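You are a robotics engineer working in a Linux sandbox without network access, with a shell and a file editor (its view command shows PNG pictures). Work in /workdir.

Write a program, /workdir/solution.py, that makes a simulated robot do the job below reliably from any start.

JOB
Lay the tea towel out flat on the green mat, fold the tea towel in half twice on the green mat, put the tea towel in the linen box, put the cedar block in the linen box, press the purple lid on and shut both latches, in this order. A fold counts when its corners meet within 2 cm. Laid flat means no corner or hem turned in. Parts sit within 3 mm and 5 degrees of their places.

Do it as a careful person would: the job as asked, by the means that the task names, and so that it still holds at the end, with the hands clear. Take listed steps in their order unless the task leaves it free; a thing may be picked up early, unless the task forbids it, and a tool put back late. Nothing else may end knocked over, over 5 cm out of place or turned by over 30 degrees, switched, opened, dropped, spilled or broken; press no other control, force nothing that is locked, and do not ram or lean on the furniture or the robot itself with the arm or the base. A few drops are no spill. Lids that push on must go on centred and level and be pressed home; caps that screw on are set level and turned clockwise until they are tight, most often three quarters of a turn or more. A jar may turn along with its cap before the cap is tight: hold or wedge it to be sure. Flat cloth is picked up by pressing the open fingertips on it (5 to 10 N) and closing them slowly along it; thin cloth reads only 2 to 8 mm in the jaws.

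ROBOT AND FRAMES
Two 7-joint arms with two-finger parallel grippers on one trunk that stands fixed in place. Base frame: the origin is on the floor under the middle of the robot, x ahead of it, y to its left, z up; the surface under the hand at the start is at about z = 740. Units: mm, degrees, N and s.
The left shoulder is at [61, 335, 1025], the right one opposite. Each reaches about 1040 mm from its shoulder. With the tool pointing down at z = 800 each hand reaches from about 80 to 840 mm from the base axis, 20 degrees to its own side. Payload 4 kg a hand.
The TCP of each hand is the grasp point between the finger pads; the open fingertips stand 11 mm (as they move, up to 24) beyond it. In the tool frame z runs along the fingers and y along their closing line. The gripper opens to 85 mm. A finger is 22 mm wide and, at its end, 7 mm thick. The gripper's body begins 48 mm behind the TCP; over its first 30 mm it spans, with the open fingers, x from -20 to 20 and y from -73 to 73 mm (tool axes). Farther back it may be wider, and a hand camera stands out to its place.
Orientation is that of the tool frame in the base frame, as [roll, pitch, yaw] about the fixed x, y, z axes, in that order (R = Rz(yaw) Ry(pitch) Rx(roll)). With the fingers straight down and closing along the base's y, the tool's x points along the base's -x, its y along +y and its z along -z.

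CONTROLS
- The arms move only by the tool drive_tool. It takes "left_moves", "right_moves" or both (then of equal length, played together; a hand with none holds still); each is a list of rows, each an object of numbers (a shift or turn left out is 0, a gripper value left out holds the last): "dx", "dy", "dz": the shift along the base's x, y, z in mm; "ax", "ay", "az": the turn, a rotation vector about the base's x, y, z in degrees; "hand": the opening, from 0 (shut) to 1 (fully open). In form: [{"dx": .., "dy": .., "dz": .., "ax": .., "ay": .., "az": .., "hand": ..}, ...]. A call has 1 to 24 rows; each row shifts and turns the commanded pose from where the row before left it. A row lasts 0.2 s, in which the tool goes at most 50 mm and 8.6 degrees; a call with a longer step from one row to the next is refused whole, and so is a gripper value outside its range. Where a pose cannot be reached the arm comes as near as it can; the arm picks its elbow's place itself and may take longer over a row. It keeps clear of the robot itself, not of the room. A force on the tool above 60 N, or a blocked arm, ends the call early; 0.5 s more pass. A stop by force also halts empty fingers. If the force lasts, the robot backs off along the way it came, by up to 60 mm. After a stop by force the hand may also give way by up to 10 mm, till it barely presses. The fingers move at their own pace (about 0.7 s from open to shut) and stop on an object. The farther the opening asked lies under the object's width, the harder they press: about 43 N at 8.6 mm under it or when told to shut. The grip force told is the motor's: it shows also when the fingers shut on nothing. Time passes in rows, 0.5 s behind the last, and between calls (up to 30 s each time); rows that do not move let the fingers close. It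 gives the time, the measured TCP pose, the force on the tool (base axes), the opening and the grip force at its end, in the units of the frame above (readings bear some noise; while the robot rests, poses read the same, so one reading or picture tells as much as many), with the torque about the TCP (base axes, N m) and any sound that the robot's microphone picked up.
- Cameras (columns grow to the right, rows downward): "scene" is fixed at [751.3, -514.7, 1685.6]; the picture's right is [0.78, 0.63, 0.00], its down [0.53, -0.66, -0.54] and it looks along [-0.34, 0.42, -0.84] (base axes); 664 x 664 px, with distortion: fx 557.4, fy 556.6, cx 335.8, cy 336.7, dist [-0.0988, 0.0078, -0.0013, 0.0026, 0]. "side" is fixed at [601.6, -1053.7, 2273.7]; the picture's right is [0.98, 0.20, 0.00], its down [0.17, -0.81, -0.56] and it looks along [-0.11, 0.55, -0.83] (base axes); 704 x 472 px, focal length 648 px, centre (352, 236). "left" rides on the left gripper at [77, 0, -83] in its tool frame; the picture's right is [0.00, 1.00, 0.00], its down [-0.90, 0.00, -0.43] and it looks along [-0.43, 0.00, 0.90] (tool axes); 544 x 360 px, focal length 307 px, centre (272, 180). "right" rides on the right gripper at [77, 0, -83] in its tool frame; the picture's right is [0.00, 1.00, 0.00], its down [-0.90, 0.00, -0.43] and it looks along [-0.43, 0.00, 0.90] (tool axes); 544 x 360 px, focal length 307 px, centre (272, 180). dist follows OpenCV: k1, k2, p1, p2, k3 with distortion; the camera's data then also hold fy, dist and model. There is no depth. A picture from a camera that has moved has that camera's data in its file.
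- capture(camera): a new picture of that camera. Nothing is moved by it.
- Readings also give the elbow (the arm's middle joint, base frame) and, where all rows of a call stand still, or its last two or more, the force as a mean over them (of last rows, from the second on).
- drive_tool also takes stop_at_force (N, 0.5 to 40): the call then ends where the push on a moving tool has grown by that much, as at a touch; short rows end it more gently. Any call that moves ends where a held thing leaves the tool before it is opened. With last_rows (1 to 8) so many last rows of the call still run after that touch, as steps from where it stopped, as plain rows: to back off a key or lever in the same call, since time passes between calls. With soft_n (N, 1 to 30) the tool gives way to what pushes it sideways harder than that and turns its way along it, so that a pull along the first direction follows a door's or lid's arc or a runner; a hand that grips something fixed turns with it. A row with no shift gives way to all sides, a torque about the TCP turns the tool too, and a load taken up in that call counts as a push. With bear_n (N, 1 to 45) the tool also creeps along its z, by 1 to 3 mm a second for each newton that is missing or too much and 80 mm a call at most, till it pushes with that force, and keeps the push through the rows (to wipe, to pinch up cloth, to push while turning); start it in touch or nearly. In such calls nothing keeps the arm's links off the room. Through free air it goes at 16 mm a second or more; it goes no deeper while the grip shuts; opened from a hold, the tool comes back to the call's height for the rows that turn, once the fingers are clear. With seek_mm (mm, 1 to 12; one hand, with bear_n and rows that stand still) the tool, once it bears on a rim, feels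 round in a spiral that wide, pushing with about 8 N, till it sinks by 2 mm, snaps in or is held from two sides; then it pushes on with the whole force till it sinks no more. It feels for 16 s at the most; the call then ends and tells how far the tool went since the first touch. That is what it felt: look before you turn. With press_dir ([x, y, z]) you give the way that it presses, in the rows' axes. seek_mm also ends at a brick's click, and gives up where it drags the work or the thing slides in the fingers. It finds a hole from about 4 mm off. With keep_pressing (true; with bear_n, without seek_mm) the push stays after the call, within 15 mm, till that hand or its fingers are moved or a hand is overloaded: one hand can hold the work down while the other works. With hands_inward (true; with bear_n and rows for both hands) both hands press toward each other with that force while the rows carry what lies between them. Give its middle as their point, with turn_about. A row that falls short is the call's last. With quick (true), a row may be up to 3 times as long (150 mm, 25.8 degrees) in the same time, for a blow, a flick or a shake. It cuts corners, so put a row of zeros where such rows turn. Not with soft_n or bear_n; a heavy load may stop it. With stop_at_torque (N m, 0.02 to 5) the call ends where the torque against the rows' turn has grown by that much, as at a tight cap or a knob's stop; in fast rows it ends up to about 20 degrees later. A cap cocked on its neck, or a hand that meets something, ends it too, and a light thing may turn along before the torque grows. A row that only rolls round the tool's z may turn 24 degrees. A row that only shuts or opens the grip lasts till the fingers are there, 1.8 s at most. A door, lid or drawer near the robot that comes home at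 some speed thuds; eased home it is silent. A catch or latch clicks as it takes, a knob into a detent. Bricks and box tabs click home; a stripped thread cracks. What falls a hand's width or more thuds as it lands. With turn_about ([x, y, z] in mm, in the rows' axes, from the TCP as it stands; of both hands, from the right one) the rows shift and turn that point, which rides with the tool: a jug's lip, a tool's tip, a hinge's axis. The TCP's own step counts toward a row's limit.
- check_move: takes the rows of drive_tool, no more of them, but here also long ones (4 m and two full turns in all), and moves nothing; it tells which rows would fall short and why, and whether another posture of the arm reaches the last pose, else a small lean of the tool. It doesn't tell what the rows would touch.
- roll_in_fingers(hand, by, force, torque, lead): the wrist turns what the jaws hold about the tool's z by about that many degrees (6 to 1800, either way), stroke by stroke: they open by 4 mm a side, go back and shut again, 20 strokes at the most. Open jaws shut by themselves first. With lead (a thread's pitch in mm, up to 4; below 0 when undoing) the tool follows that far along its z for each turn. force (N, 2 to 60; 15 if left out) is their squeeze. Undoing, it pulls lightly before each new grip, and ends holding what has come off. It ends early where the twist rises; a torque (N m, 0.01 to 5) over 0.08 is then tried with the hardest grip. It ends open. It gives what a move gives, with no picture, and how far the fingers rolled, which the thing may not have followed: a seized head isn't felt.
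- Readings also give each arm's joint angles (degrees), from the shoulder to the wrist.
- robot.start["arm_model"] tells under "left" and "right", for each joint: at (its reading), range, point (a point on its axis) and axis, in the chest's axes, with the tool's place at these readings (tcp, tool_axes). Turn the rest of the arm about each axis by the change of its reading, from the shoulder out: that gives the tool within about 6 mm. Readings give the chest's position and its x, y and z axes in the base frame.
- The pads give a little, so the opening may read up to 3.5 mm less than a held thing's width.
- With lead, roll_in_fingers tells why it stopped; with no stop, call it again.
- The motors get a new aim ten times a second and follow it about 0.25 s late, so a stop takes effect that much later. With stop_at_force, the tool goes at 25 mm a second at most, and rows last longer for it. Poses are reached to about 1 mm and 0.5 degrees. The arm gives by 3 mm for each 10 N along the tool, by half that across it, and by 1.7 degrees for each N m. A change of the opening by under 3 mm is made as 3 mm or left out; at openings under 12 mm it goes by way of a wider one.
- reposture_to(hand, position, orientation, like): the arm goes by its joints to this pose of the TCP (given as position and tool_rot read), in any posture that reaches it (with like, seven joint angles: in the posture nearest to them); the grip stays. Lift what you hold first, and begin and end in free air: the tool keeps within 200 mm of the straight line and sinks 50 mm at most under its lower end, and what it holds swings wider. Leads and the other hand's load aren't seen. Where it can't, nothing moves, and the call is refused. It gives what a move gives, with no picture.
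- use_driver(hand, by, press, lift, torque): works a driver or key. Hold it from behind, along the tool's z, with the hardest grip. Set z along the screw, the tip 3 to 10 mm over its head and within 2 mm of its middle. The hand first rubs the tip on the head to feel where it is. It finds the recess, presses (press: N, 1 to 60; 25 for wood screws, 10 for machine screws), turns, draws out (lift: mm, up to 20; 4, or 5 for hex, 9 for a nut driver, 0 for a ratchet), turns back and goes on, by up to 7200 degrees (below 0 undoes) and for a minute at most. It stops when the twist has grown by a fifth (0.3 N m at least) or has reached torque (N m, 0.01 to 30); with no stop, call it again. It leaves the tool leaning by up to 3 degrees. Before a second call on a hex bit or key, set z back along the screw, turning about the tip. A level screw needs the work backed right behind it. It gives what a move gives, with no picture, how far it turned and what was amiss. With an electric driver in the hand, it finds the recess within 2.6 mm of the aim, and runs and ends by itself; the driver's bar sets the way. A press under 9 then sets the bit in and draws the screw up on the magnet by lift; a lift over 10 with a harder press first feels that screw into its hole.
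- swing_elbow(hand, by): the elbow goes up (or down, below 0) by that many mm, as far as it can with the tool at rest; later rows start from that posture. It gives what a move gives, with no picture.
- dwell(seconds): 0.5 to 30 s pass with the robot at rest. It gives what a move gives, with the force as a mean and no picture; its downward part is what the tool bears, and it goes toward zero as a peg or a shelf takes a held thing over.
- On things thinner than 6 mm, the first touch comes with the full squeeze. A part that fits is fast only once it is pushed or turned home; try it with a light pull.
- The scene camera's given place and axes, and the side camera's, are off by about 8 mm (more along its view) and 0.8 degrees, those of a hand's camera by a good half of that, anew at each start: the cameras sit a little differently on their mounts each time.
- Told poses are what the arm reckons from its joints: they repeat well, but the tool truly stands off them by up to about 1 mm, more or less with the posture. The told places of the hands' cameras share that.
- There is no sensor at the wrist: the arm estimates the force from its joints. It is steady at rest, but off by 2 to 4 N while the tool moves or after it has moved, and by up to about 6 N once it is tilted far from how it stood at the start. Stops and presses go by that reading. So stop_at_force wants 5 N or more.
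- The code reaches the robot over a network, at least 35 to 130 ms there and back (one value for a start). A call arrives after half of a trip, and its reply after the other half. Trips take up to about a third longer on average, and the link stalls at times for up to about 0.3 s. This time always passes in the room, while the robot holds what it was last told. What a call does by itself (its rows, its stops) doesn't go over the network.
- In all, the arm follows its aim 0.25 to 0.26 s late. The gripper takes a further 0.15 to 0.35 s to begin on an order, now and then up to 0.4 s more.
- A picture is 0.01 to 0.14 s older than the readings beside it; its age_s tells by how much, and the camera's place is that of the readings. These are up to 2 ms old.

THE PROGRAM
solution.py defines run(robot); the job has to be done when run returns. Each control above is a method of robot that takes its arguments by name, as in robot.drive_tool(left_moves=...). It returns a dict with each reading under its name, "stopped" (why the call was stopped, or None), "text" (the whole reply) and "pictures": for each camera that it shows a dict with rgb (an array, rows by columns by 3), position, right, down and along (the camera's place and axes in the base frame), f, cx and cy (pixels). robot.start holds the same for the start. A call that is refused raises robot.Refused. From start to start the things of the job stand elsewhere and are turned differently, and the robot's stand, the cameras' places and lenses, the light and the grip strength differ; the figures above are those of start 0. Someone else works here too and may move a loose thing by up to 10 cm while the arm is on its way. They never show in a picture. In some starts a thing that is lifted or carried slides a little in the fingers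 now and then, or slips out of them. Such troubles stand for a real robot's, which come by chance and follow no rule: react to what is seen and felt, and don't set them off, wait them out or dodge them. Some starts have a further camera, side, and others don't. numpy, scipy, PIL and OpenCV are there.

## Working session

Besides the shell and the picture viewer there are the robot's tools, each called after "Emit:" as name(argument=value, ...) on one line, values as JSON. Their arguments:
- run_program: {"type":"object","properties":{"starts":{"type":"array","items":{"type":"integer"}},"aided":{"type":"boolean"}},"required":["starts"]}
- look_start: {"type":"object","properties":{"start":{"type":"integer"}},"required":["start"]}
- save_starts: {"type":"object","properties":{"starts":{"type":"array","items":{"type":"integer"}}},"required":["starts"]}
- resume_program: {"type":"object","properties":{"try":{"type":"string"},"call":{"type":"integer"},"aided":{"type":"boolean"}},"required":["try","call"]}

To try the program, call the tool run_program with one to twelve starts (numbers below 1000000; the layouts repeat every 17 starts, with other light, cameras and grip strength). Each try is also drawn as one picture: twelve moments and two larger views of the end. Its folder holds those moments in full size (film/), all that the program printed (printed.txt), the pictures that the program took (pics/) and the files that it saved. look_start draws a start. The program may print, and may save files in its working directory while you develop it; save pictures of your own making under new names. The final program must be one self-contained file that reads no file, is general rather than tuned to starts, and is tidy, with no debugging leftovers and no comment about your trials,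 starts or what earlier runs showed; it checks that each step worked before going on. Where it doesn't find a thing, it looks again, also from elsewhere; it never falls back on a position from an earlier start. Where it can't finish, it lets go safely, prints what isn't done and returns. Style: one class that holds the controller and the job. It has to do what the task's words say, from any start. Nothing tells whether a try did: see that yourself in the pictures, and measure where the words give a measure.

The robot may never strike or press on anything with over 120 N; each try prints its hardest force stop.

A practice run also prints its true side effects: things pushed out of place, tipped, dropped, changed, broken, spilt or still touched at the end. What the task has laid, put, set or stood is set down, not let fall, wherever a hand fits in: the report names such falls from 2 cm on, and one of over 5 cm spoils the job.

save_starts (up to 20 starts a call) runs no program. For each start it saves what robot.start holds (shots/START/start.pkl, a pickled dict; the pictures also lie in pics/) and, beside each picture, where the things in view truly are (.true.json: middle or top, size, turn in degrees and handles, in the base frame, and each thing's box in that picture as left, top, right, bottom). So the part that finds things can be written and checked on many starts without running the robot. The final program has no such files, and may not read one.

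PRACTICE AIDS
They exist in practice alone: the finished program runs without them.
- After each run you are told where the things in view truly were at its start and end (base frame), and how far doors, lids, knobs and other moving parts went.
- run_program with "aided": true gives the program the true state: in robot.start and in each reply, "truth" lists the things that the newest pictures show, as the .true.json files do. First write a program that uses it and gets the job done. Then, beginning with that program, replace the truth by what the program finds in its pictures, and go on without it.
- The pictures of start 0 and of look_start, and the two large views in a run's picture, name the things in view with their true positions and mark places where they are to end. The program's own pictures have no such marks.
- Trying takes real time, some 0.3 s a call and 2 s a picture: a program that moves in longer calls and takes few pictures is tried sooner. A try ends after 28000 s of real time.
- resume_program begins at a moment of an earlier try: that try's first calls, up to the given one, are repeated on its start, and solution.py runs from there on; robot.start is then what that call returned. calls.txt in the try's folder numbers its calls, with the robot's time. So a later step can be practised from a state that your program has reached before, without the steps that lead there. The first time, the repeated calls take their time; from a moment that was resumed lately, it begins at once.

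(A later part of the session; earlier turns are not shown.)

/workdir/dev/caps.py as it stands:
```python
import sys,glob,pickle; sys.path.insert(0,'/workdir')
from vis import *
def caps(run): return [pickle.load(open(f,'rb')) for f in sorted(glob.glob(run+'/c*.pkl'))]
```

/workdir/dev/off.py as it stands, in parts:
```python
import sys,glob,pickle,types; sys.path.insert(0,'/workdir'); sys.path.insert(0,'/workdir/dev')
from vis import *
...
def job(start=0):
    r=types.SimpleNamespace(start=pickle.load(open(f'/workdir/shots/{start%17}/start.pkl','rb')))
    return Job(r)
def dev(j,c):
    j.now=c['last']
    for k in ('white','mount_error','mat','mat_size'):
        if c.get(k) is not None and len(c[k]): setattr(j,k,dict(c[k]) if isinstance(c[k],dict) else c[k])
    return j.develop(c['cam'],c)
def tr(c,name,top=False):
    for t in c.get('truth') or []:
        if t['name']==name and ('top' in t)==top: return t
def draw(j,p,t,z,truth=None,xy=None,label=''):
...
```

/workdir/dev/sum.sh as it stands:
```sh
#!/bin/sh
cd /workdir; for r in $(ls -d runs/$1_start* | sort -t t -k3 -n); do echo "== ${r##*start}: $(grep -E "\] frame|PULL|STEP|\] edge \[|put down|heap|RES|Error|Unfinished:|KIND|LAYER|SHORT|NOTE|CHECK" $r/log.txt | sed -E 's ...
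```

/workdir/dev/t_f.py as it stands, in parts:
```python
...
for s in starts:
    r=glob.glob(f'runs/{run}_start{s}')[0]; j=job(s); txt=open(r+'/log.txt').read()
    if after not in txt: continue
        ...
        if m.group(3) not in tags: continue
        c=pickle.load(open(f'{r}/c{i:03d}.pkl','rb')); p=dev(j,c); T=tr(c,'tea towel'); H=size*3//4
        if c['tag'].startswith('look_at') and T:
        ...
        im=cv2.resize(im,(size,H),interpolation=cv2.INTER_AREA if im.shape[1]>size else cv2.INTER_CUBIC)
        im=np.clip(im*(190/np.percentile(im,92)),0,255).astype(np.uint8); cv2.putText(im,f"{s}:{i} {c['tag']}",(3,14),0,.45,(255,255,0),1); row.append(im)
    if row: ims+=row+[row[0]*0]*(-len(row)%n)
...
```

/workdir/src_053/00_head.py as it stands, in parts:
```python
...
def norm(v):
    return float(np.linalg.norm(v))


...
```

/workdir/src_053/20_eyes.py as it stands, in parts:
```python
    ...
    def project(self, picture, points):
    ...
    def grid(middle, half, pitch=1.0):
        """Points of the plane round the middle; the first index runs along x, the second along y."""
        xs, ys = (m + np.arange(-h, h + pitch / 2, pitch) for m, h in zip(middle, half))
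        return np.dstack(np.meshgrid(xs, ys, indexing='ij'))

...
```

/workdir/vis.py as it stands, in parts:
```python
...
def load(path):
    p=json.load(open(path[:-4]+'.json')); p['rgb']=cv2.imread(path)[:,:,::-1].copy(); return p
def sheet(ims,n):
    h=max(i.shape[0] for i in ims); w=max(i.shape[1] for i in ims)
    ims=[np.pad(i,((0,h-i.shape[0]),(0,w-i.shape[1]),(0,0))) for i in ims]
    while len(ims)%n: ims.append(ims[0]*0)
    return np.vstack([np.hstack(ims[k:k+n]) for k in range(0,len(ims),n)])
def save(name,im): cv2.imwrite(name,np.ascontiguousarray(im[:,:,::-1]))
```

View /workdir/v/a.png

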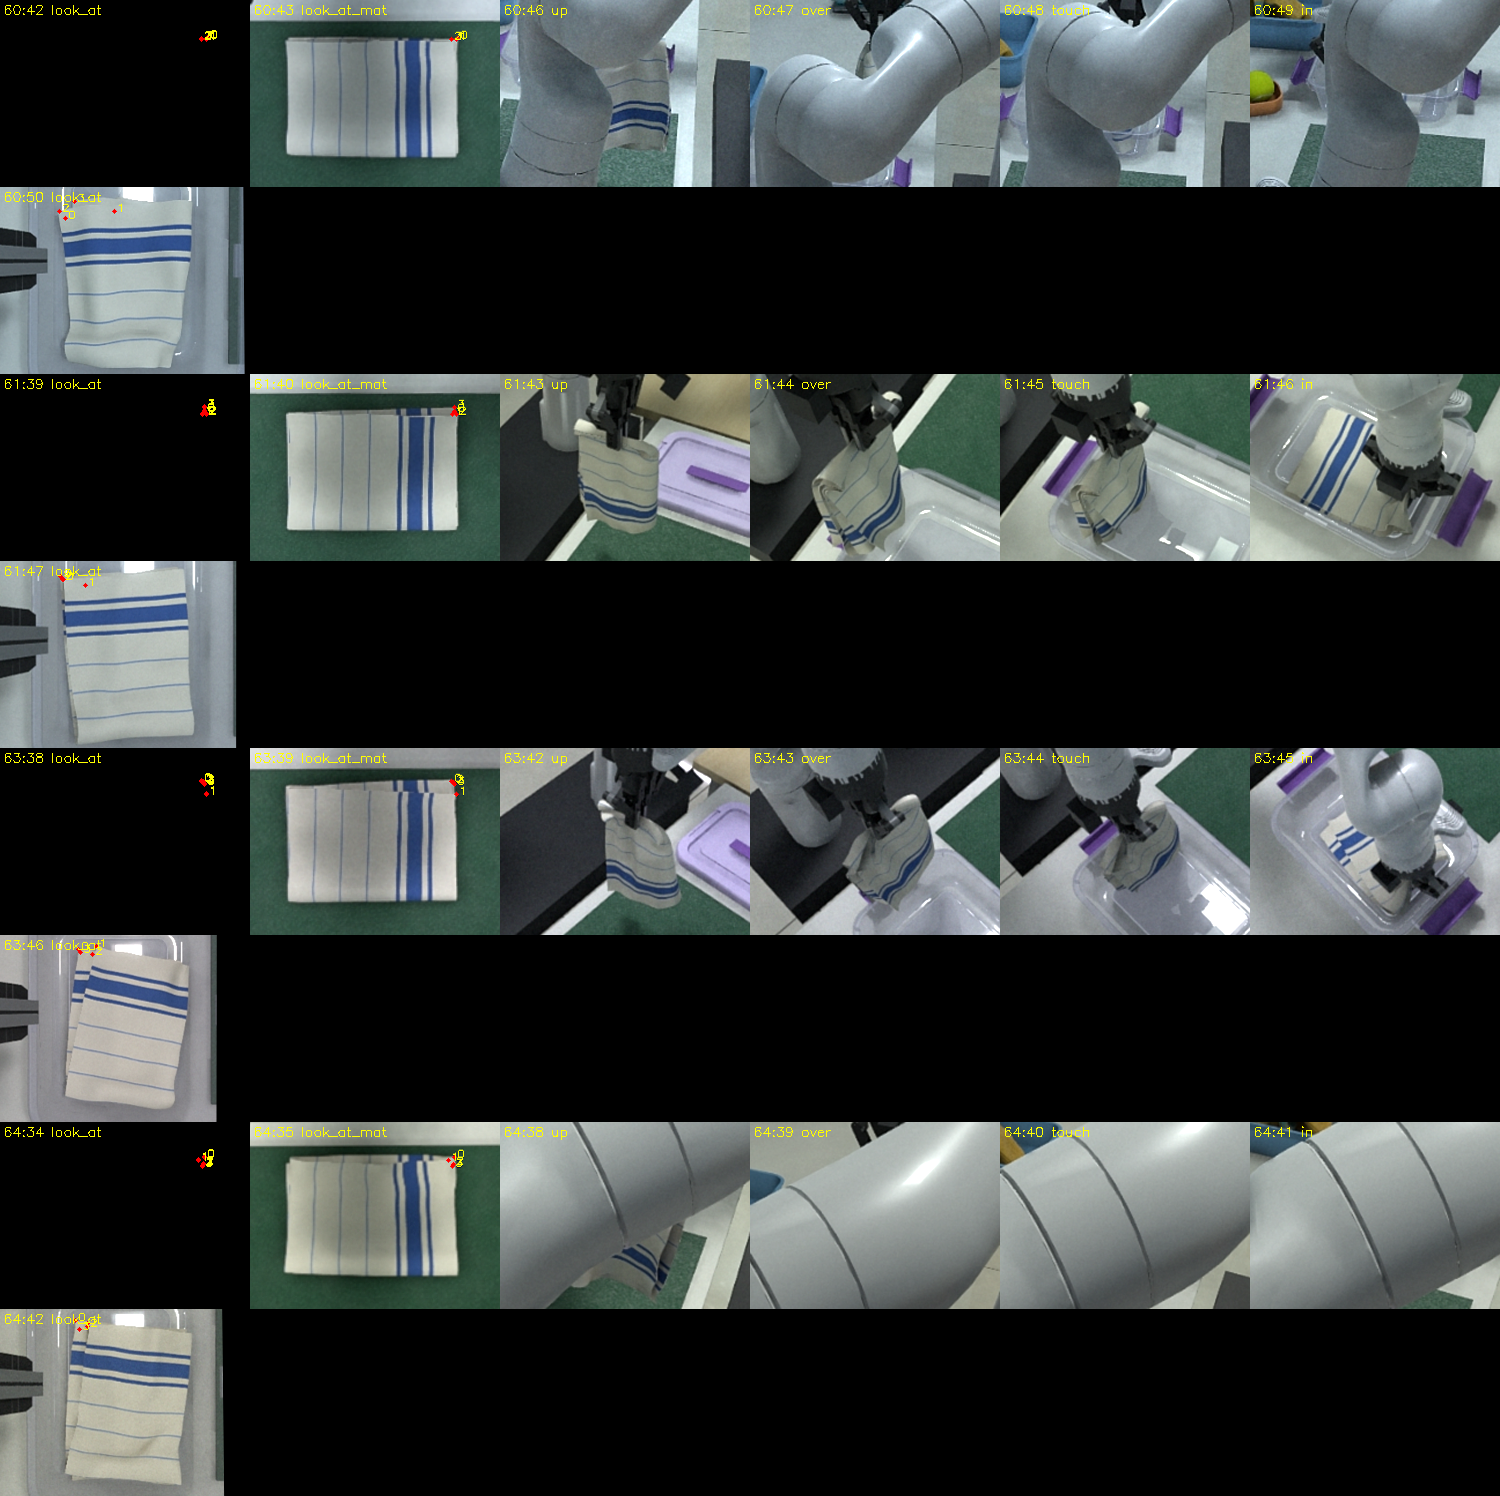

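```bash
cd /workdir; cat src/00_head.py src/10_arms.py dev/devjob.py
```

```text
"""Spreads and folds a tea towel, packs it into the linen box with a cedar block and latches the lid.

A pose is an array [x, y, z, yaw, lean_x, lean_y]. With yaw 0 the fingers close along the base's y
and the hand camera looks ahead; the lean (degrees) tips the fingers from straight down toward x and y.
Pictures are judged by their tone: warmth (log R/B), greenness and log brightness, all against the table.
"""
import itertools
import math

import cv2
import numpy as np
from scipy import ndimage
from scipy.optimize import least_squares
from scipy.spatial.transform import Rotation

SIDE = {'left': 1, 'right': -1}
TABLE_Z = 740.0
MAT_Z = TABLE_Z + 3
MAT_SIZE = (320.0, 450.0)
CAMERA_AT = np.array([77.0, 0.0, -83.0])
CAMERA_DIP = 25.5
UPPER_ARM, FOREARM, WRIST_TO_TCP = 420.8, 314.4, 309.5
TOWEL_SIZE, PINCH_WIDTH = np.array([392.0, 275.0]), 44.0
BLOCK_SIZE = (50.0, 30.0, 18.0)
LID_SIZE, LID_ROUNDING, HANDLE_SIZE, HANDLE_HEIGHT = (290.0, 220.0), 42.0, (124.0, 26.0), 13.5
RIM_Z, LID_HOME_Z, LATCH_Z = TABLE_Z + 70, TABLE_Z + 71, TABLE_Z + 45
LATCH_REACH, LATCH_SHUT = 181.0, 156.0


class Unfinished(Exception):
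    """A step of the job could not be done."""


def unit(v):
    v = np.asarray(v, float)
    return v / (np.linalg.norm(v) + 1e-12)


def norm(v):
    return float(np.linalg.norm(v))


def heading(v):
    return math.degrees(math.atan2(v[1], v[0]))


def toward(degrees):
    return np.array([math.cos(math.radians(degrees)), math.sin(math.radians(degrees))])


def wrap(degrees, period=360.0):
    return (degrees + period / 2) % period - period / 2


def turn2(degrees):
    return np.column_stack([toward(degrees), toward(degrees + 90)])


def tool_axes(yaw, lean):
    tip = Rotation.from_rotvec([lean[1], -lean[0], 0], degrees=True)
    return (tip * Rotation.from_euler('z', yaw, degrees=True)).as_matrix() @ np.diag([-1.0, 1.0, -1.0])


def other(hand):
    return 'right' if hand == 'left' else 'left'


def finger_length(width):
    """How far the fingertips stand beyond the TCP at an opening."""
    return float(np.interp(width, (0, 20, 36, 44, 60, 85), (24.1, 23.9, 22.8, 21.8, 19, 11)))


def shifted(pose, dx=0.0, dy=0.0, dz=0.0):
    return pose + [dx, dy, dz, 0, 0, 0]


class Job:
    """The controller of both arms, the eyes, and the steps of the job."""

    def __init__(self, robot):
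        self.robot = robot
        self.now = robot.start
        self.shoulder = {hand: np.add(robot.start['arm_model'][hand]['point'][1], robot.start['chest position'])
                         for hand in SIDE}
        self.white = {}
        self.mount_error = {}
        self.mat = None
        self.mat_size = np.array(MAT_SIZE)
        self.places = {}
        self.trail = 1
        self.first_pictures = []
        self.last_picture = None

    def say(self, *words):
        print(*words)

    # ---------------------------------------------------------------- arms

    def pose(self, hand):
        """The measured pose, with the yaw counted as the wrist is wound."""
        place = np.array(self.now[hand + '_position'], float)
        axes = Rotation.from_euler('xyz', self.now[hand + '_tool_rot'], degrees=True).as_matrix()
        lean = unit(axes[:2, 2]) * math.degrees(math.acos(min(1.0, -axes[2, 2])))
        yaw = -heading(tool_axes(0, lean).T @ axes[:, 0])
        wound = self.bearing(hand, place) + SIDE[hand] * (180 - self.now[hand + '_joint angles'][6])
        return np.r_[place, wound + wrap(yaw - wound), lean]

    def opening(self, hand):
        return self.now[hand + '_gripper_width']

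    def force(self, hand):
        return np.array(self.now[hand + '_ft_force'], float)

    def bearing(self, hand, place):
        return heading(np.asarray(place)[:2] - self.shoulder[hand][:2])

    def winding(self, hand, place, yaw):
        """How far the wrist stands from the middle of its range at this yaw."""
        return wrap(yaw - self.bearing(hand, place) - SIDE[hand] * 175)

    def reaches(self, hand, place, lean):
        fingers = tool_axes(0, lean)[:, 2]
        span = np.asarray(place) - WRIST_TO_TCP * fingers - self.shoulder[hand]
        length = norm(span)
        if not 258 < length < 718:
            return False
        rise = math.atan2(span[2], norm(span[:2])) - math.acos(
            (length ** 2 + FOREARM ** 2 - UPPER_ARM ** 2) / (2 * length * FOREARM))
        forearm = np.r_[unit(span[:2]) * math.cos(rise), math.sin(rise)]
        return forearm @ fingers > math.cos(math.radians(110))

    def least_lean(self, hand, place, way=None, most=60):
        """The smallest lean along `way` with which the hand reaches the place, or None."""
        way = toward(self.bearing(hand, place)) if way is None else way
        for degrees in sorted(range(-most, most + 1, 2), key=abs):
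            if self.reaches(hand, place, way * degrees):
                return way * degrees
        return None

    def aim(self, hand, place, yaw, lean=None):
        """A pose at the place; without a lean it leans as little as the arm's reach allows."""
        if lean is None:
            lean = self.least_lean(hand, place)
        if lean is None:
            raise Unfinished('a place is out of reach')
        return np.r_[place, self.bearing(hand, place) + SIDE[hand] * 175 + self.winding(hand, place, yaw), lean]

    def drive(self, rows, **options):
        """Plays rows, given by hand; tells whether nothing stopped them."""
        self.now = self.robot.drive_tool(**{hand + '_moves': part for hand, part in rows.items()}, **options)
        return not self.now['stopped']

    def move(self, ways, opening=None, step=45.0, settle=0, **options):
        """Moves hands together through their poses; tells whether they all arrived."""
        ways = {hand: np.atleast_2d(np.array(way, float)) for hand, way in ways.items()}
        paths = {hand: [self.pose(hand)] for hand in ways}
        for leg in range(max(map(len, ways.values()))):
            change = {hand: way[min(leg, len(way) - 1)] - paths[hand][-1] for hand, way in ways.items()}
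            count = max(math.ceil(max(norm(c[:3]) / step, norm(c[3:]) / 8, 0.01)) for c in change.values())
            for hand, path in paths.items():
                path += [path[-1] + change[hand] * (k + 1) / count for k in range(count)]
        for path in paths.values():
            path += [path[-1]] * settle
        for first in range(0, len(path) - 1, 24):
            parts = {hand: path[first:first + 25] for hand, path in paths.items()}
            rows = {hand: [self.row(a, b) for a, b in zip(part, part[1:])] for hand, part in parts.items()}
            for hand in rows:
                width = opening.get(hand) if isinstance(opening, dict) else opening
                if width is not None:
                    rows[hand][0]['hand'] = min(1.0, width / 85)
            if not (self.drive(rows, **options) and all(self.is_at(hand, part[-1]) for hand, part in parts.items())):
                return False
        return True

    def is_at(self, hand, pose):
        error = self.pose(hand) - pose
        return norm(error[:3]) < 10 and norm(error[3:]) < 5

    @staticmethod
    def row(a, b):
        turn = Rotation.from_matrix(tool_axes(b[3], b[4:]) @ tool_axes(a[3], a[4:]).T).as_rotvec(degrees=True)
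        return dict(zip(('dx', 'dy', 'dz', 'ax', 'ay', 'az'), map(float, (*(b - a)[:3], *turn))))

    def travel(self, ways, **options):
        """Moves through free air; a hand that falls short is sent on once more."""
        if self.move(ways, **options):
            return True
        ends = {hand: np.atleast_2d(way)[-1] for hand, way in ways.items()}
        return all([self.move({hand: end}) for hand, end in ends.items()])

    def lift(self, hands, height, **options):
        return self.move({hand: shifted(self.pose(hand), dz=height) for hand in hands}, **options)

    def grip(self, hands, width):
        self.drive({hand: [{'hand': min(1.0, width / 85)}] for hand in hands})

    def rest_pose(self, hand):
        """A pose out at the side that leaves room for the other arm."""
        return self.aim(hand, [370, SIDE[hand] * 600, TABLE_Z + 290], SIDE[hand] * 200, (10, SIDE[hand] * 8))

    def above(self, hand, pose, height):
        """A pose over the given one, drawn toward the middle of the arm's reach as far as that asks."""
        over = shifted(pose, dz=height)
        way = toward(self.bearing(hand, pose)) * (-10 if norm(pose[:2] - self.shoulder[hand][:2]) > 400 else 10)
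        for _ in range(15):
            if not self.reaches(hand, over[:3], over[4:]):
                over[:2] += way
        return over

    def level(self, hand):
        """The pose that the hand has, lifted to a height at which it clears all that is on the table."""
        pose = self.pose(hand)
        return self.above(hand, pose, max(0.0, TABLE_Z + 150 - pose[2]))

    def send(self, poses, loaded=False, **options):
        """Takes hands to poses over all that is on the table."""
        arrived = self.travel({hand: [self.level(hand), pose] for hand, pose in poses.items()}, **options)
        for hand, pose in poses.items():
            if self.now[hand + '_joint angles'][1] < -20 and not loaded and (not arrived or pose[2] < TABLE_Z + 180):
                out = pose[:2] - self.shoulder[hand][:2]
                place = self.shoulder[hand][:2] + unit(out) * np.clip(norm(out), 330, 600)
                self.unwind(hand, np.r_[place, TABLE_Z + 230, pose[3], 0, 0])
                arrived = self.travel({hand: pose})
        return arrived

    def go(self, poses, **options):
        """Sends hands to poses; a hand without a pose makes room."""
        return self.send({hand: poses.get(hand, self.rest_pose(hand)) for hand in SIDE}, **options)

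    def at_tip(self, hand, tip, yaw, lean, width):
        """The pose that puts the point between the fingertips at `tip`."""
        return self.aim(hand, np.asarray(tip, float) - finger_length(width) * tool_axes(yaw, lean)[:, 2], yaw, lean)

    def nearer_hand(self, place):
        return 'left' if place[1] > -60 else 'right'

    def unwind(self, hand, pose):
        """Takes the arm to a pose in its working posture: elbow up and ahead, the wrist wound as the yaw says."""
        self.travel({hand: self.above(hand, self.pose(hand), max(0.0, pose[2] - self.pose(hand)[2]))})
        turn = Rotation.from_matrix(tool_axes(pose[3], pose[4:])).as_euler('xyz', degrees=True)
        like = [-SIDE[hand] * self.bearing(hand, pose), 25, 0, 100, 0, 70, 5 - SIDE[hand] * self.winding(hand, pose, pose[3])]
        self.say('unwind', hand, self.now[hand + '_joint angles'], like)
        try:
            self.now = self.robot.reposture_to(hand=hand, position=pose[:3].tolist(), orientation=turn.tolist(), like=like)
        except self.robot.Refused:
            self.say('refused')
            self.travel({hand: pose})
        self.say('unwound', self.now[hand + '_joint angles'])

import time, pickle
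class Dev(Job):
    def __init__(s, robot):
        s.logf = open('log.txt', 'w', buffering=1); s.t0 = time.time(); s.n = 0; s.truth = {}
        for t in robot.start.get('truth') or []: s.truth[t['name'] + ('_top' if 'top' in t else '')] = t
        if 'arm_model' not in robot.start:
            robot.start['arm_model'] = {h: {'point': [0, [61, 335 * k, 0]]} for h, k in SIDE.items()}
        super().__init__(robot)
    def restore(s, st):
        s.white = {k: np.array(v) for k, v in st['white'].items()}; s.mount_error = {k: np.array(v) for k, v in st['mount_error'].items()}
        s.mat = np.array(st['mat']); s.mat_size = np.array(st['mat_size'])
    def resume(s):
        st = STS[min(STS, key=lambda t: abs(t - s.now['time_s']))]; s.restore(st); s.say('resumed', st['name']); return st['name']
    def say(s, *a):
        f = lambda x: np.round(x, 1).tolist() if isinstance(x, (np.ndarray, float)) else x
        print(f"[{s.now['time_s']:.0f}s {time.time()-s.t0:.0f}r]", *map(f, a), file=s.logf)
    def trace(s, tag, hands=('left', 'right')):
        L = s.now
        s.say(tag, *[f"{h[0].upper()} {np.round(s.pose(h)).astype(int).tolist()} z={L[h+'_position'][2]} F={L[h+'_ft_force']} w={L[h+'_gripper_width']} g={L[h+'_gripper_force']:.0f} j={[int(v) for v in L[h+'_joint angles']]}".replace(', ', ',') for h in hands], (L['stopped'] or '')[8:40])
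    def drive(s, rows, **o):
        ok = super().drive(rows, **o)
        t = s.now['text'].split('time_s')[0].strip()
        if (t or not ok) and 'as much as was asked' not in (s.now['stopped'] or ''): s.say('NOTE', (t or s.now['stopped'])[:260].replace('\n', ' | '))
        for k in s.now:
            if 'sound' in k or 'heard' in k or 'micro' in k: s.say('SOUND', k, s.now[k])
        return ok
    def move(s, ways, *a, **o):
        ok = super().move(ways, *a, **o)
        if not ok and not s.now['stopped']:
            for h, w in ways.items():
                e = s.pose(h) - np.atleast_2d(w)[-1]
                if norm(e[:3]) > 10 or norm(e[3:]) > 5: s.say('SHORT', h, np.atleast_2d(w)[-1], 'err', e, [int(v) for v in s.now[h + '_joint angles']], s.pose(h))
            s.say('TEXT', [l[:200] for l in s.now['text'].split(chr(10)) if not l.startswith(('left_', 'right_', 'time_s', 'chest', 'truth'))][:3])
        return ok
    def shoot(s, cam, tag=''):
        rep = s.robot.capture(camera=cam); p = rep['pictures'][cam]
        for t in rep.get('truth') or []: s.truth[t['name'] + ('_top' if 'top' in t else '')] = t
        s.n += 1
        tag = tag or sys._getframe(1).f_code.co_name
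        t = [t for t in rep.get('truth') or [] if t['name'] == 'tea towel']
        s.say('cap', s.n, cam, tag, *([str(np.array(t[0]['own_corners'], int).tolist()).replace(' ', ''), t[0]['lies_open'], t[0]['top_z']] if t and tag != 'calibrate' else []))
        q = s.develop(cam, p)
        if cam in SIDE: s.last_picture = q
        pickle.dump(dict(p, truth=rep.get('truth'), tag=tag, cam=cam, last={k: v for k, v in s.now.items() if k not in ('pictures', 'text', 'truth')},
                         white=s.white, mount_error=s.mount_error, mat=s.mat, mat_size=s.mat_size, box=getattr(s, 'box', None)), open(f'c{s.n:03d}.pkl', 'wb'))
        return q
    def tl(s, cam='scene', tag='x'):
        s.shoot(cam, tag); T = s.truth
        if T: s.say(tag, 'lid', T['linen box lid']['centre'], T['linen box lid']['yaw'], T['linen box lid']['tilt'], 'box', T['linen box']['centre'], T['linen box']['yaw'], 'latches', T['linen box right latch']['now'], T['linen box left latch']['now'])
    def peek(s, tag): s.shoot('scene', tag)
import sys
```

```bash
cd /workdir; cat > dev/t_fr.py <<'E'
import re,glob,numpy as np,json,sys
# per frame: seen dent/lack/share against the true edge lacks, corner heights, lies_open
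for r in sorted(glob.glob(f'runs/{sys.argv[1]}*')):
    last=None; act=''
    for l in open(r+'/log.txt'):
        m=re.search(r'cap (\d+) \w+ look_at_mat (\[\[\S+) (\S+) (\S+)',l)
        if m: last=m
        m=re.search(r'\] (KIND \d|PULL|TURN|slid)',l)
        if m: act=m.group(1)
        m=re.search(r'dent (\S+) lack (\S+) bare (\[.*\]) share (\S+)',l)
        if m and last and float(m.group(2))<float(sys.argv[2]):
            c=np.array(json.loads(last.group(2))); d=np.linalg.norm(c[:,None,:2]-c[:,:2],axis=2)
            print(r[-2:],last.group(1),act,'d',m.group(1),'l',m.group(2),'s',m.group(4),'bare',np.round(json.loads(m.group(3))).astype(int),'| true',np.round([394-d[0,1],394-d[2,3],276-d[0,3],276-d[1,2]]).astype(int),'h',c[:,2]-744,last.group(3),'top',float(last.group(4))-744)
E
python3 dev/t_fr.py 055 18
```

```text
60 31 KIND 2 d 1.6 l 10.0 s 102.6 bare [3 4 4 3] | true [ 8  1 11 17] h [16 18 10  0] 1.0 top 18.0
60 32 PULL d 1.7 l 7.0 s 103.1 bare [3 4 4 4] | true [ 0  1 11  7] h [13 14 10  0] 1.0 top 14.0
61 24 KIND 1 d 3.4 l 14.6 s 100.8 bare [4 4 3 4] | true [ 5  2 23 19] h [0 1 9 4] 1.0 top 17.0
61 25 PULL d 3.5 l 15.7 s 102.1 bare [4 4 3 4] | true [ 3  1 19 13] h [0 0 6 4] 1.0 top 16.0
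61 29 KIND 2 d 4.6 l 6.4 s 102.9 bare [4 4 4 4] | true [ 2  4  5 11] h [ 9 17  4  8] 1.0 top 17.0
62 31 KIND 2 d 3.1 l 14.4 s 99.1 bare [3 4 4 3] | true [15 -1  4 15] h [14  8  2  0] 1.0 top 14.0
62 32 PULL d 3.1 l 8.8 s 101.0 bare [3 4 3 3] | true [10  3  6  8] h [13  8  2  0] 1.0 top 13.0
62 36 KIND 0 d 7.1 l 17.5 s 99.5 bare [3 3 2 3] | true [ 5  5 28  6] h [12  8  0  0] 1.0 top 17.0
63 23 KIND 1 d 6.7 l 16.0 s 97.3 bare [3 4 4 4] | true [ 5  2 10 14] h [0 0 0 0] 1.0 top 16.0
63 28 KIND 2 d 1.2 l 2.4 s 102.1 bare [4 4 4 4] | true [ 0 -1  6  3] h [ 3  7  7 13] 1.0 top 13.0
64 23 KIND 2 d 6.5 l 11.0 s 100.2 bare [0 4 3 0] | true [3 3 4 4] h [6 3 1 7] 1.0 top 8.0
64 24 PULL d 3.3 l 4.0 s 101.0 bare [3 4 3 4] | true [4 8 5 2] h [5 2 2 7] 1.0 top 8.0
65 19 KIND 1 d 7.4 l 14.9 s 99.1 bare [4 4 3 4] | true [ 2  9 21  3] h [1 1 2 0] 1.0 top 16.0
65 23 KIND 2 d 3.6 l 13.8 s 99.3 bare [3 4 4 4] | true [11  2 25  9] h [15 13  4 14] 1.0 top 16.0
65 24 PULL d 7.1 l 5.0 s 102.4 bare [0 4 4 4] | true [ 1  8 13  9] h [ 4 12  5 11] 1.0 top 13.0
65 36 KIND 2 d 2.5 l 17.9 s 101.2 bare [0 2 4 4] | true [-3 16 15  2] h [0 2 5 0] 1.0 top 9.0
65 37 PULL d 2.3 l 12.0 s 102.1 bare [4 2 4 4] | true [-2 18 14  1] h [0 2 2 0] 1.0 top 8.0
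67 19 KIND 2 d 1.8 l 7.4 s 102.4 bare [3 4 4 3] | true [-1 10 13  3] h [ 7  0 13 15] 1.0 top 15.0
67 20 PULL d 2.4 l 5.5 s 102.0 bare [4 4 4 4] | true [ 0 10 12  7] h [ 8  0 13 15] 1.0 top 15.0
69 29 KIND 1 d 3.4 l 14.7 s 101.5 bare [4 4 4 0] | true [16 -1 11 13] h [ 3 16  0  0] 1.0 top 16.0
69 34 KIND 2 d 5.3 l 15.6 s 102.0 bare [0 4 0 4] | true [ 4  7 14  4] h [ 4  0 13 16] 1.0 top 16.0
```

```bash
cd /workdir; cat > dev/t_caps.py <<'E'
import sys,re; sys.path.insert(0,'/workdir/dev')
from off import *
# t_caps.py RUN size ncols start:cap ... : look_at_mat from above, other pictures raw
run=sys.argv[1]; size=int(sys.argv[2]); n=int(sys.argv[3]); ims=[]
for a in sys.argv[4:]:
  s,caps=a.split(':'); s=int(s); r=glob.glob(f'runs/{run}_start{s}')[0]; j=job(s)
  for i in map(int,caps.split(',')):
    c=pickle.load(open(f'{r}/c{i:03d}.pkl','rb')); p=dev(j,c); T=tr(c,'tea towel'); H=size*3//4
    if c['tag']=='look_at_mat':
        mid=np.array(j.mat[:2]); half=170
        xy=j.grid(mid,(half,half*4/3),half*2/H); im=draw(j,p,None,745,None,xy).copy()
        for k,q in enumerate(T['own_corners'] if T else []):
            u=((np.array(q[:2])-xy[0,0])/(half*2/H))[::-1].astype(int); cv2.circle(im,tuple(map(int,u)),2,(255,0,0),-1); cv2.putText(im,str(k),(int(u[0])+3,int(u[1])),0,.35,(255,255,0),1)
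    elif c['cam'] in ('scene','side'):
        u,v=project(c,[np.add(T['centre'],[0,0,10]) if T else [j.mat[0],j.mat[1],800]])[0].astype(int); b=np.pad(c['rgb'],((200,200),(200,200),(0,0))); im=b[v+200-105:v+200+105,u+200-140:u+200+140]
    else: im=c['rgb'][:,32:512]
    im=cv2.resize(im,(size,H),interpolation=cv2.INTER_AREA if im.shape[1]>size else cv2.INTER_CUBIC)
    im=np.clip(im*(200/max(1,np.percentile(im,92))),0,255).astype(np.uint8); cv2.putText(im,f"{s}:{i} {c['tag']}",(3,14),0,.45,(255,255,0),1); ims.append(im)
ims+=[ims[0]*0]*(-len(ims)%n)
save('v/a.png',sheet(ims,n))
E
python3 dev/t_caps.py 055 370 4 60:15,18,19,31 67:15,18,19,20 62:15,18,19,31 69:17,20,21,34
```

```text
(no output)
```

View /workdir/v/a.png

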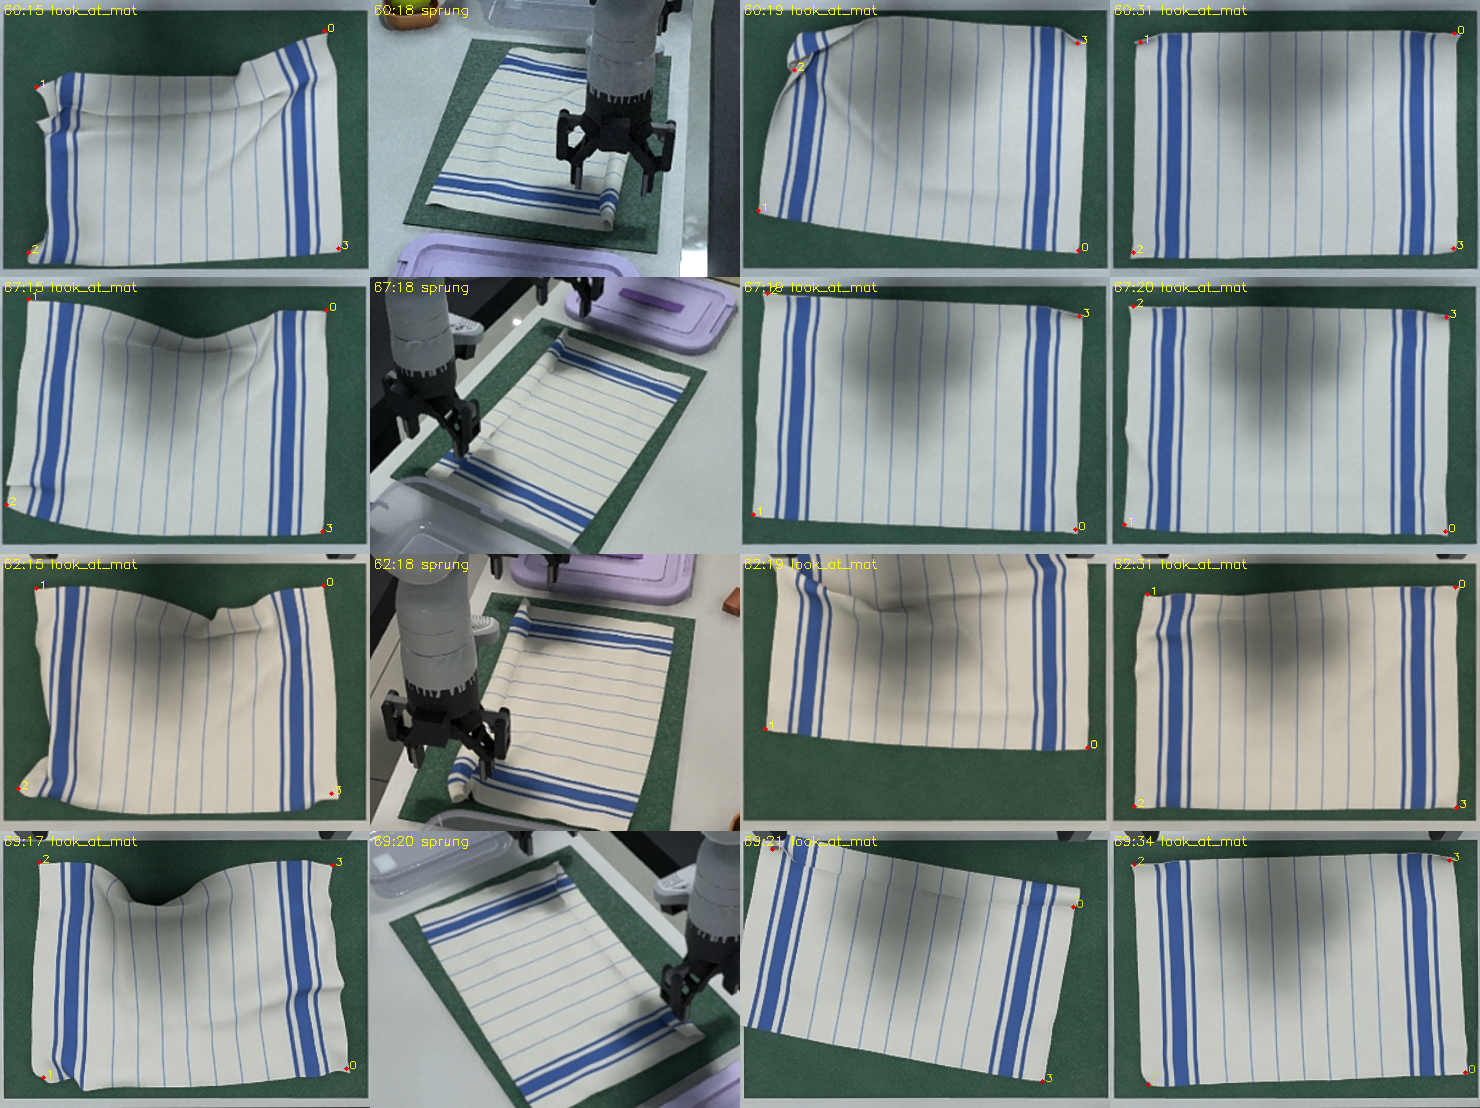

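```bash
cd /workdir; for s in 59 66; do grep -E "cap .* (look_at_mat|look_beside|diagonal)|edge|ends|put down|corner |NOTE|SHORT|taut" runs/055_start$s/log.txt | sed -E 's/ \[\[[0-9,-]+\](,\[[0-9,-]+\])+\]//; s/ j=\[[^]]*\]//g; s/\[([0-9]+)s [0-9]+r\]/\1/' | cut -c1-150 | head -44 | tr '\n' '|' ; echo; echo; done
```

```text
32 corner [728.0, 114.4] -158.0 [727.0, 113.4] [706.4, 92.2, 763.8, 112.0, -0.0, 0.0]|64 cap 11 right look_beside 0.3 947.0|103 taut L [290,201,1058,145,0,0] z=1057.5 F=[-2.3,-1.5,0.4] w=2.3 g=24 R [289,-201,1057,-90,0,0] z=1057.4 F=[-0.7,0.7,-0.5] w=6.9 g=6 in row 15 (left|103 cap 12 scene diagonal 0.2 1057.0|112 cap 13 right look_beside 0.5 782.0|112 ends [430.0, -81.3, 743.0] []|112 put down ['left']|120 cap 14 left look_at_mat 0.5 772.0|120 edge [([395.0, 99.0], True), ([577.0, -193.0], False)] 1.0|162 taut L [590,138,1085,180,0,0] z=1085.3 F=[-2.5,0.0,-0.5] w=2.3 g=24 R [590,-178,1085,-135,0,0] z=1084.9 F=[-2.3,-1.9,-0.5] w=2.3 g=24 in row 5 (le|175 cap 16 left look_at_mat 0.5 769.0|175 edge [([326.0, 175.0], True), ([286.0, -156.0], True)] 1.0|205 taut L [590,155,1085,180,0,0] z=1085.0 F=[-0.5,-1.9,0.6] w=2.3 g=24 R [591,-195,1085,-180,0,0] z=1085.4 F=[-0.2,-1.0,-0.2] w=0.7 g=22 |220 cap 19 left look_at_mat 0.6 776.0|220 edge [([330.0, 190.0], False), ([464.0, -148.0], True)] -1.0|268 taut L [290,136,1085,45,0,0] z=1085.4 F=[-1.3,-2.0,0.0] w=2.3 g=24 R [290,-175,1085,-180,0,0] z=1085.3 F=[-0.6,1.0,-0.1] w=2.3 g=24 in row 5 (righ|286 cap 21 left look_at_mat 0.4 784.0|286 edge [([530.0, 144.0], False), ([329.0, -159.0], True)] 1.0|318 taut L [589,155,1086,135,0,0] z=1085.5 F=[-2.2,-1.6,-1.1] w=2.3 g=24 R [590,-194,1086,-180,0,0] z=1085.9 F=[-1.7,-0.5,1.1] w=2.6 g=24 |332 cap 23 left look_at_mat 0.5 779.0|332 edge [([325.0, 165.0], False), ([560.0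, -111.0], True)] -1.0|360 taut L [288,131,1085,45,0,0] z=1085.2 F=[-0.1,-3.8,-1.6] w=3.6 g=24 R [290,-171,1084,-180,0,0] z=1084.3 F=[-0.4,2.1,0.4] w=2.3 g=24 in row 4 (left|377 cap 25 left look_at_mat 0.4 779.0|377 edge [([558.0, 150.0], False), ([314.0, -158.0], True)] 1.0|406 taut L [590,156,1086,135,0,0] z=1085.6 F=[-0.8,-1.0,1.1] w=3.3 g=24 R [590,-195,1086,-180,0,0] z=1085.9 F=[-1.2,-0.6,0.7] w=2.6 g=24 |421 cap 27 left look_at_mat 0.5 779.0|

23 corner [779.5, 81.3] 176.0 None None|27 corner [766.5, 37.8] 150.0 None None|34 corner [668.5, -16.7] -52.0 None None|70 cap 13 right look_beside 0.1 960.0|70 put down ['left']|86 cap 14 left look_at_mat 0.2 805.0|93 corner [476.5, 11.3] 116.0 [475.0, 14.3] [451.8, 32.5, 766.8, 28.0, 0.0, 0.0]|117 cap 16 right look_beside 0.4 959.0|160 taut L [241,210,1057,145,0,0] z=1057.2 F=[0.2,-4.0,0.0] w=2.3 g=10 R [240,-207,1057,-90,0,0] z=1056.6 F=[-0.9,4.3,0.9] w=2.3 g=25 in row 17 (left |160 cap 17 scene diagonal 0.2 1058.0|170 cap 18 right look_beside 0.5 794.0|170 ends [380.3, -74.3, 743.0] [([346.0, -74.0], True), ([348.0, -74.0], False)]|198 taut L [540,135,1086,180,0,0] z=1085.7 F=[0.4,-1.5,-1.2] w=2.3 g=10 R [540,-176,1085,-180,0,0] z=1085.4 F=[-1.5,3.7,-1.1] w=2.3 g=25 in row 5 (lef|212 cap 20 left look_at_mat 0.4 780.0|212 edge [([333.0, 167.0], True), ([471.0, -167.0], True)] -1.0|253 taut L [242,156,1085,180,0,0] z=1085.4 F=[0.0,-0.1,0.5] w=2.3 g=25 R [240,-194,1084,-180,0,0] z=1084.2 F=[-1.6,2.5,-1.3] w=4.0 g=8 |270 cap 23 left look_at_mat 0.5 777.0|270 edge [([523.0, 183.0], True), ([494.0, -203.0], False)] -1.0|302 taut L [240,156,1085,180,0,0] z=1084.6 F=[-0.1,-1.5,-0.8] w=2.3 g=25 R [240,-194,1084,-45,0,0] z=1084.1 F=[-0.6,1.1,-2.8] w=4.0 g=25 |319 cap 25 left look_at_mat 0.5 796.0|319 edge [([522.0, 185.0], False),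 ([333.0, -132.0], True)] 1.0|352 NOTE stopped in row 13 (left hand): the held thing left the tool; the commanded pose is now the measured one|352 put down ['right']|369 cap 27 left look_at_mat 0.3 790.0|416 cap 28 right look_beside 0.1 950.0|416 put down ['left']|432 cap 29 left look_at_mat 0.2 802.0|
```

```bash
cd /workdir; python3 dev/t_caps.py 055 300 5 59:12,14,16,19,21,23,25,27 66:14,17,18,20,23,25,27
```

```text
(no output)
```

View /workdir/v/a.png

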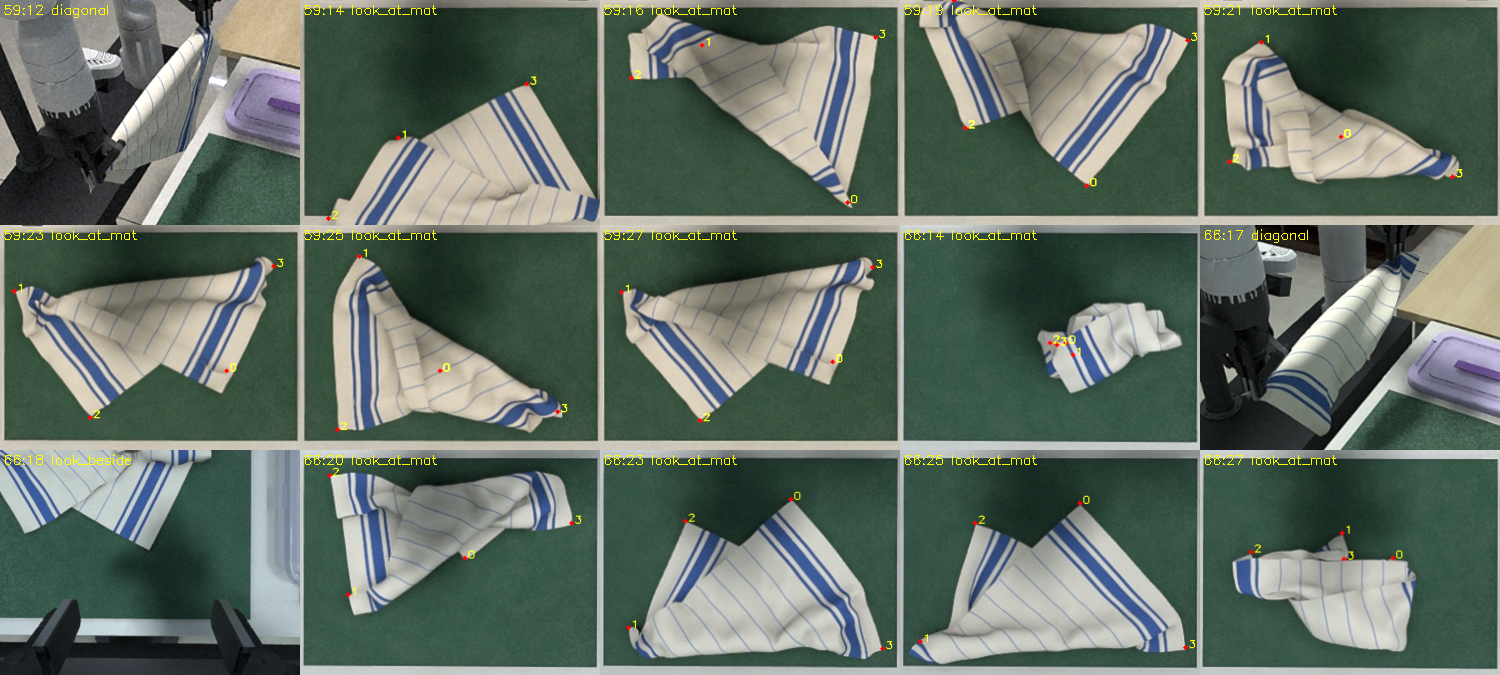

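```bash
cd /workdir; cat > dev/t_act.py <<'E'
import re,glob,sys,json,numpy as np
# per spreading action: kind, how it ended, lies_open afterwards
for run in sys.argv[1:]:
  for r in sorted(glob.glob(f'runs/{run}_*')):
    out=[]; act=None; txt=open(r+'/log.txt').read()
    for l in txt.split('\n'):
        if '] heap' in l: act='H'
        elif '] edge [' in l: act='E'+''.join(x[0] for x in re.findall(r'True|False',l))
        elif '] corner ' in l:
            act=act or 'U'
            if 'None' in l: act+='n'
        elif '] train' in l: act=(act or 'T')+'t'
        elif '] ends' in l: act=(act or '?')+('e0' if l.endswith('[]') else 'e'+re.findall(r'True|False',l)[0][0])
        elif '] put down' in l and act: act+='!'
        elif 'look_at_mat' in l and act:
            out.append(act+':'+l.split()[-2]); act=None
    print(r[5:8],r.split('start')[1],' '.join(out))
E
python3 dev/t_act.py 043 054 055 | cut -c1-200
```

```text
043 34 HnteT:0.9 E:0.8
043 35 HteT:0.9 E:0.8
043 36 HteT:0.8 E:0.8 E:0.8
043 37 HteT:0.8 E:0.8 E:0.8
043 38 HteT:0.9 E:0.8 E:0.9
043 39 HteT:0.9 E:0.8 E:0.8 E:0.8
043 40 HteT:0.8 E:0.8 E:0.8
043 41 HteT:0.9 E:0.7 E!:0.2 TteT:0.6 ETF:0.6 ETF:0.6
043 42 HteT:0.9 E:0.8
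043 43 HteT:0.9 E:0.7 E:0.8 E:0.8
043 44 HteT:0.9 E:0.9 E:0.8
043 45 HteT:1.0 E:0.8
054 46 HteT:0.9 UteT:0.9
054 47 HteT:0.8 Ut!:0.2 TteF:0.7
054 48 HteT:0.9 Unte0!:0.8 UteT:0.9
054 49 HteT:0.8 ETF!:0.3 UteT:0.5
054 50 HteT:0.9 ETT:0.8
054 51 Hnnt!:0.2 Unt!:0.3 UnnteT:0.8
054 52 HteT:0.8 ETT:0.8
054 53 HteT:0.8
054 54 HteT:0.8
054 55 Hte0!:0.6 ETT:0.9 Ut!:0.2 TteT:0.9
054 57 HteT:0.9
054 58 HteT:0.9 UteT:0.8
055 59 Hte0!:0.5 ETF:0.5 ETT:0.6 EFT:0.4 EFT:0.5 EFT:0.4 EFT:0.5
055 60 HteT:0.8
055 61 Hte0!:0.3 UteT:0.9
055 62 HteT:0.9
055 63 HteT:0.9
055 64 HteT:0.8
055 65 HteT:0.9
055 66 Hnnnt!:0.2 UteT:0.4 ETT:0.5 ETF:0.5 EFT!:0.3 Tt!:0.2
055 67 HteT:0.9
055 69 Hte0!:0.6 ETT:0.9
```

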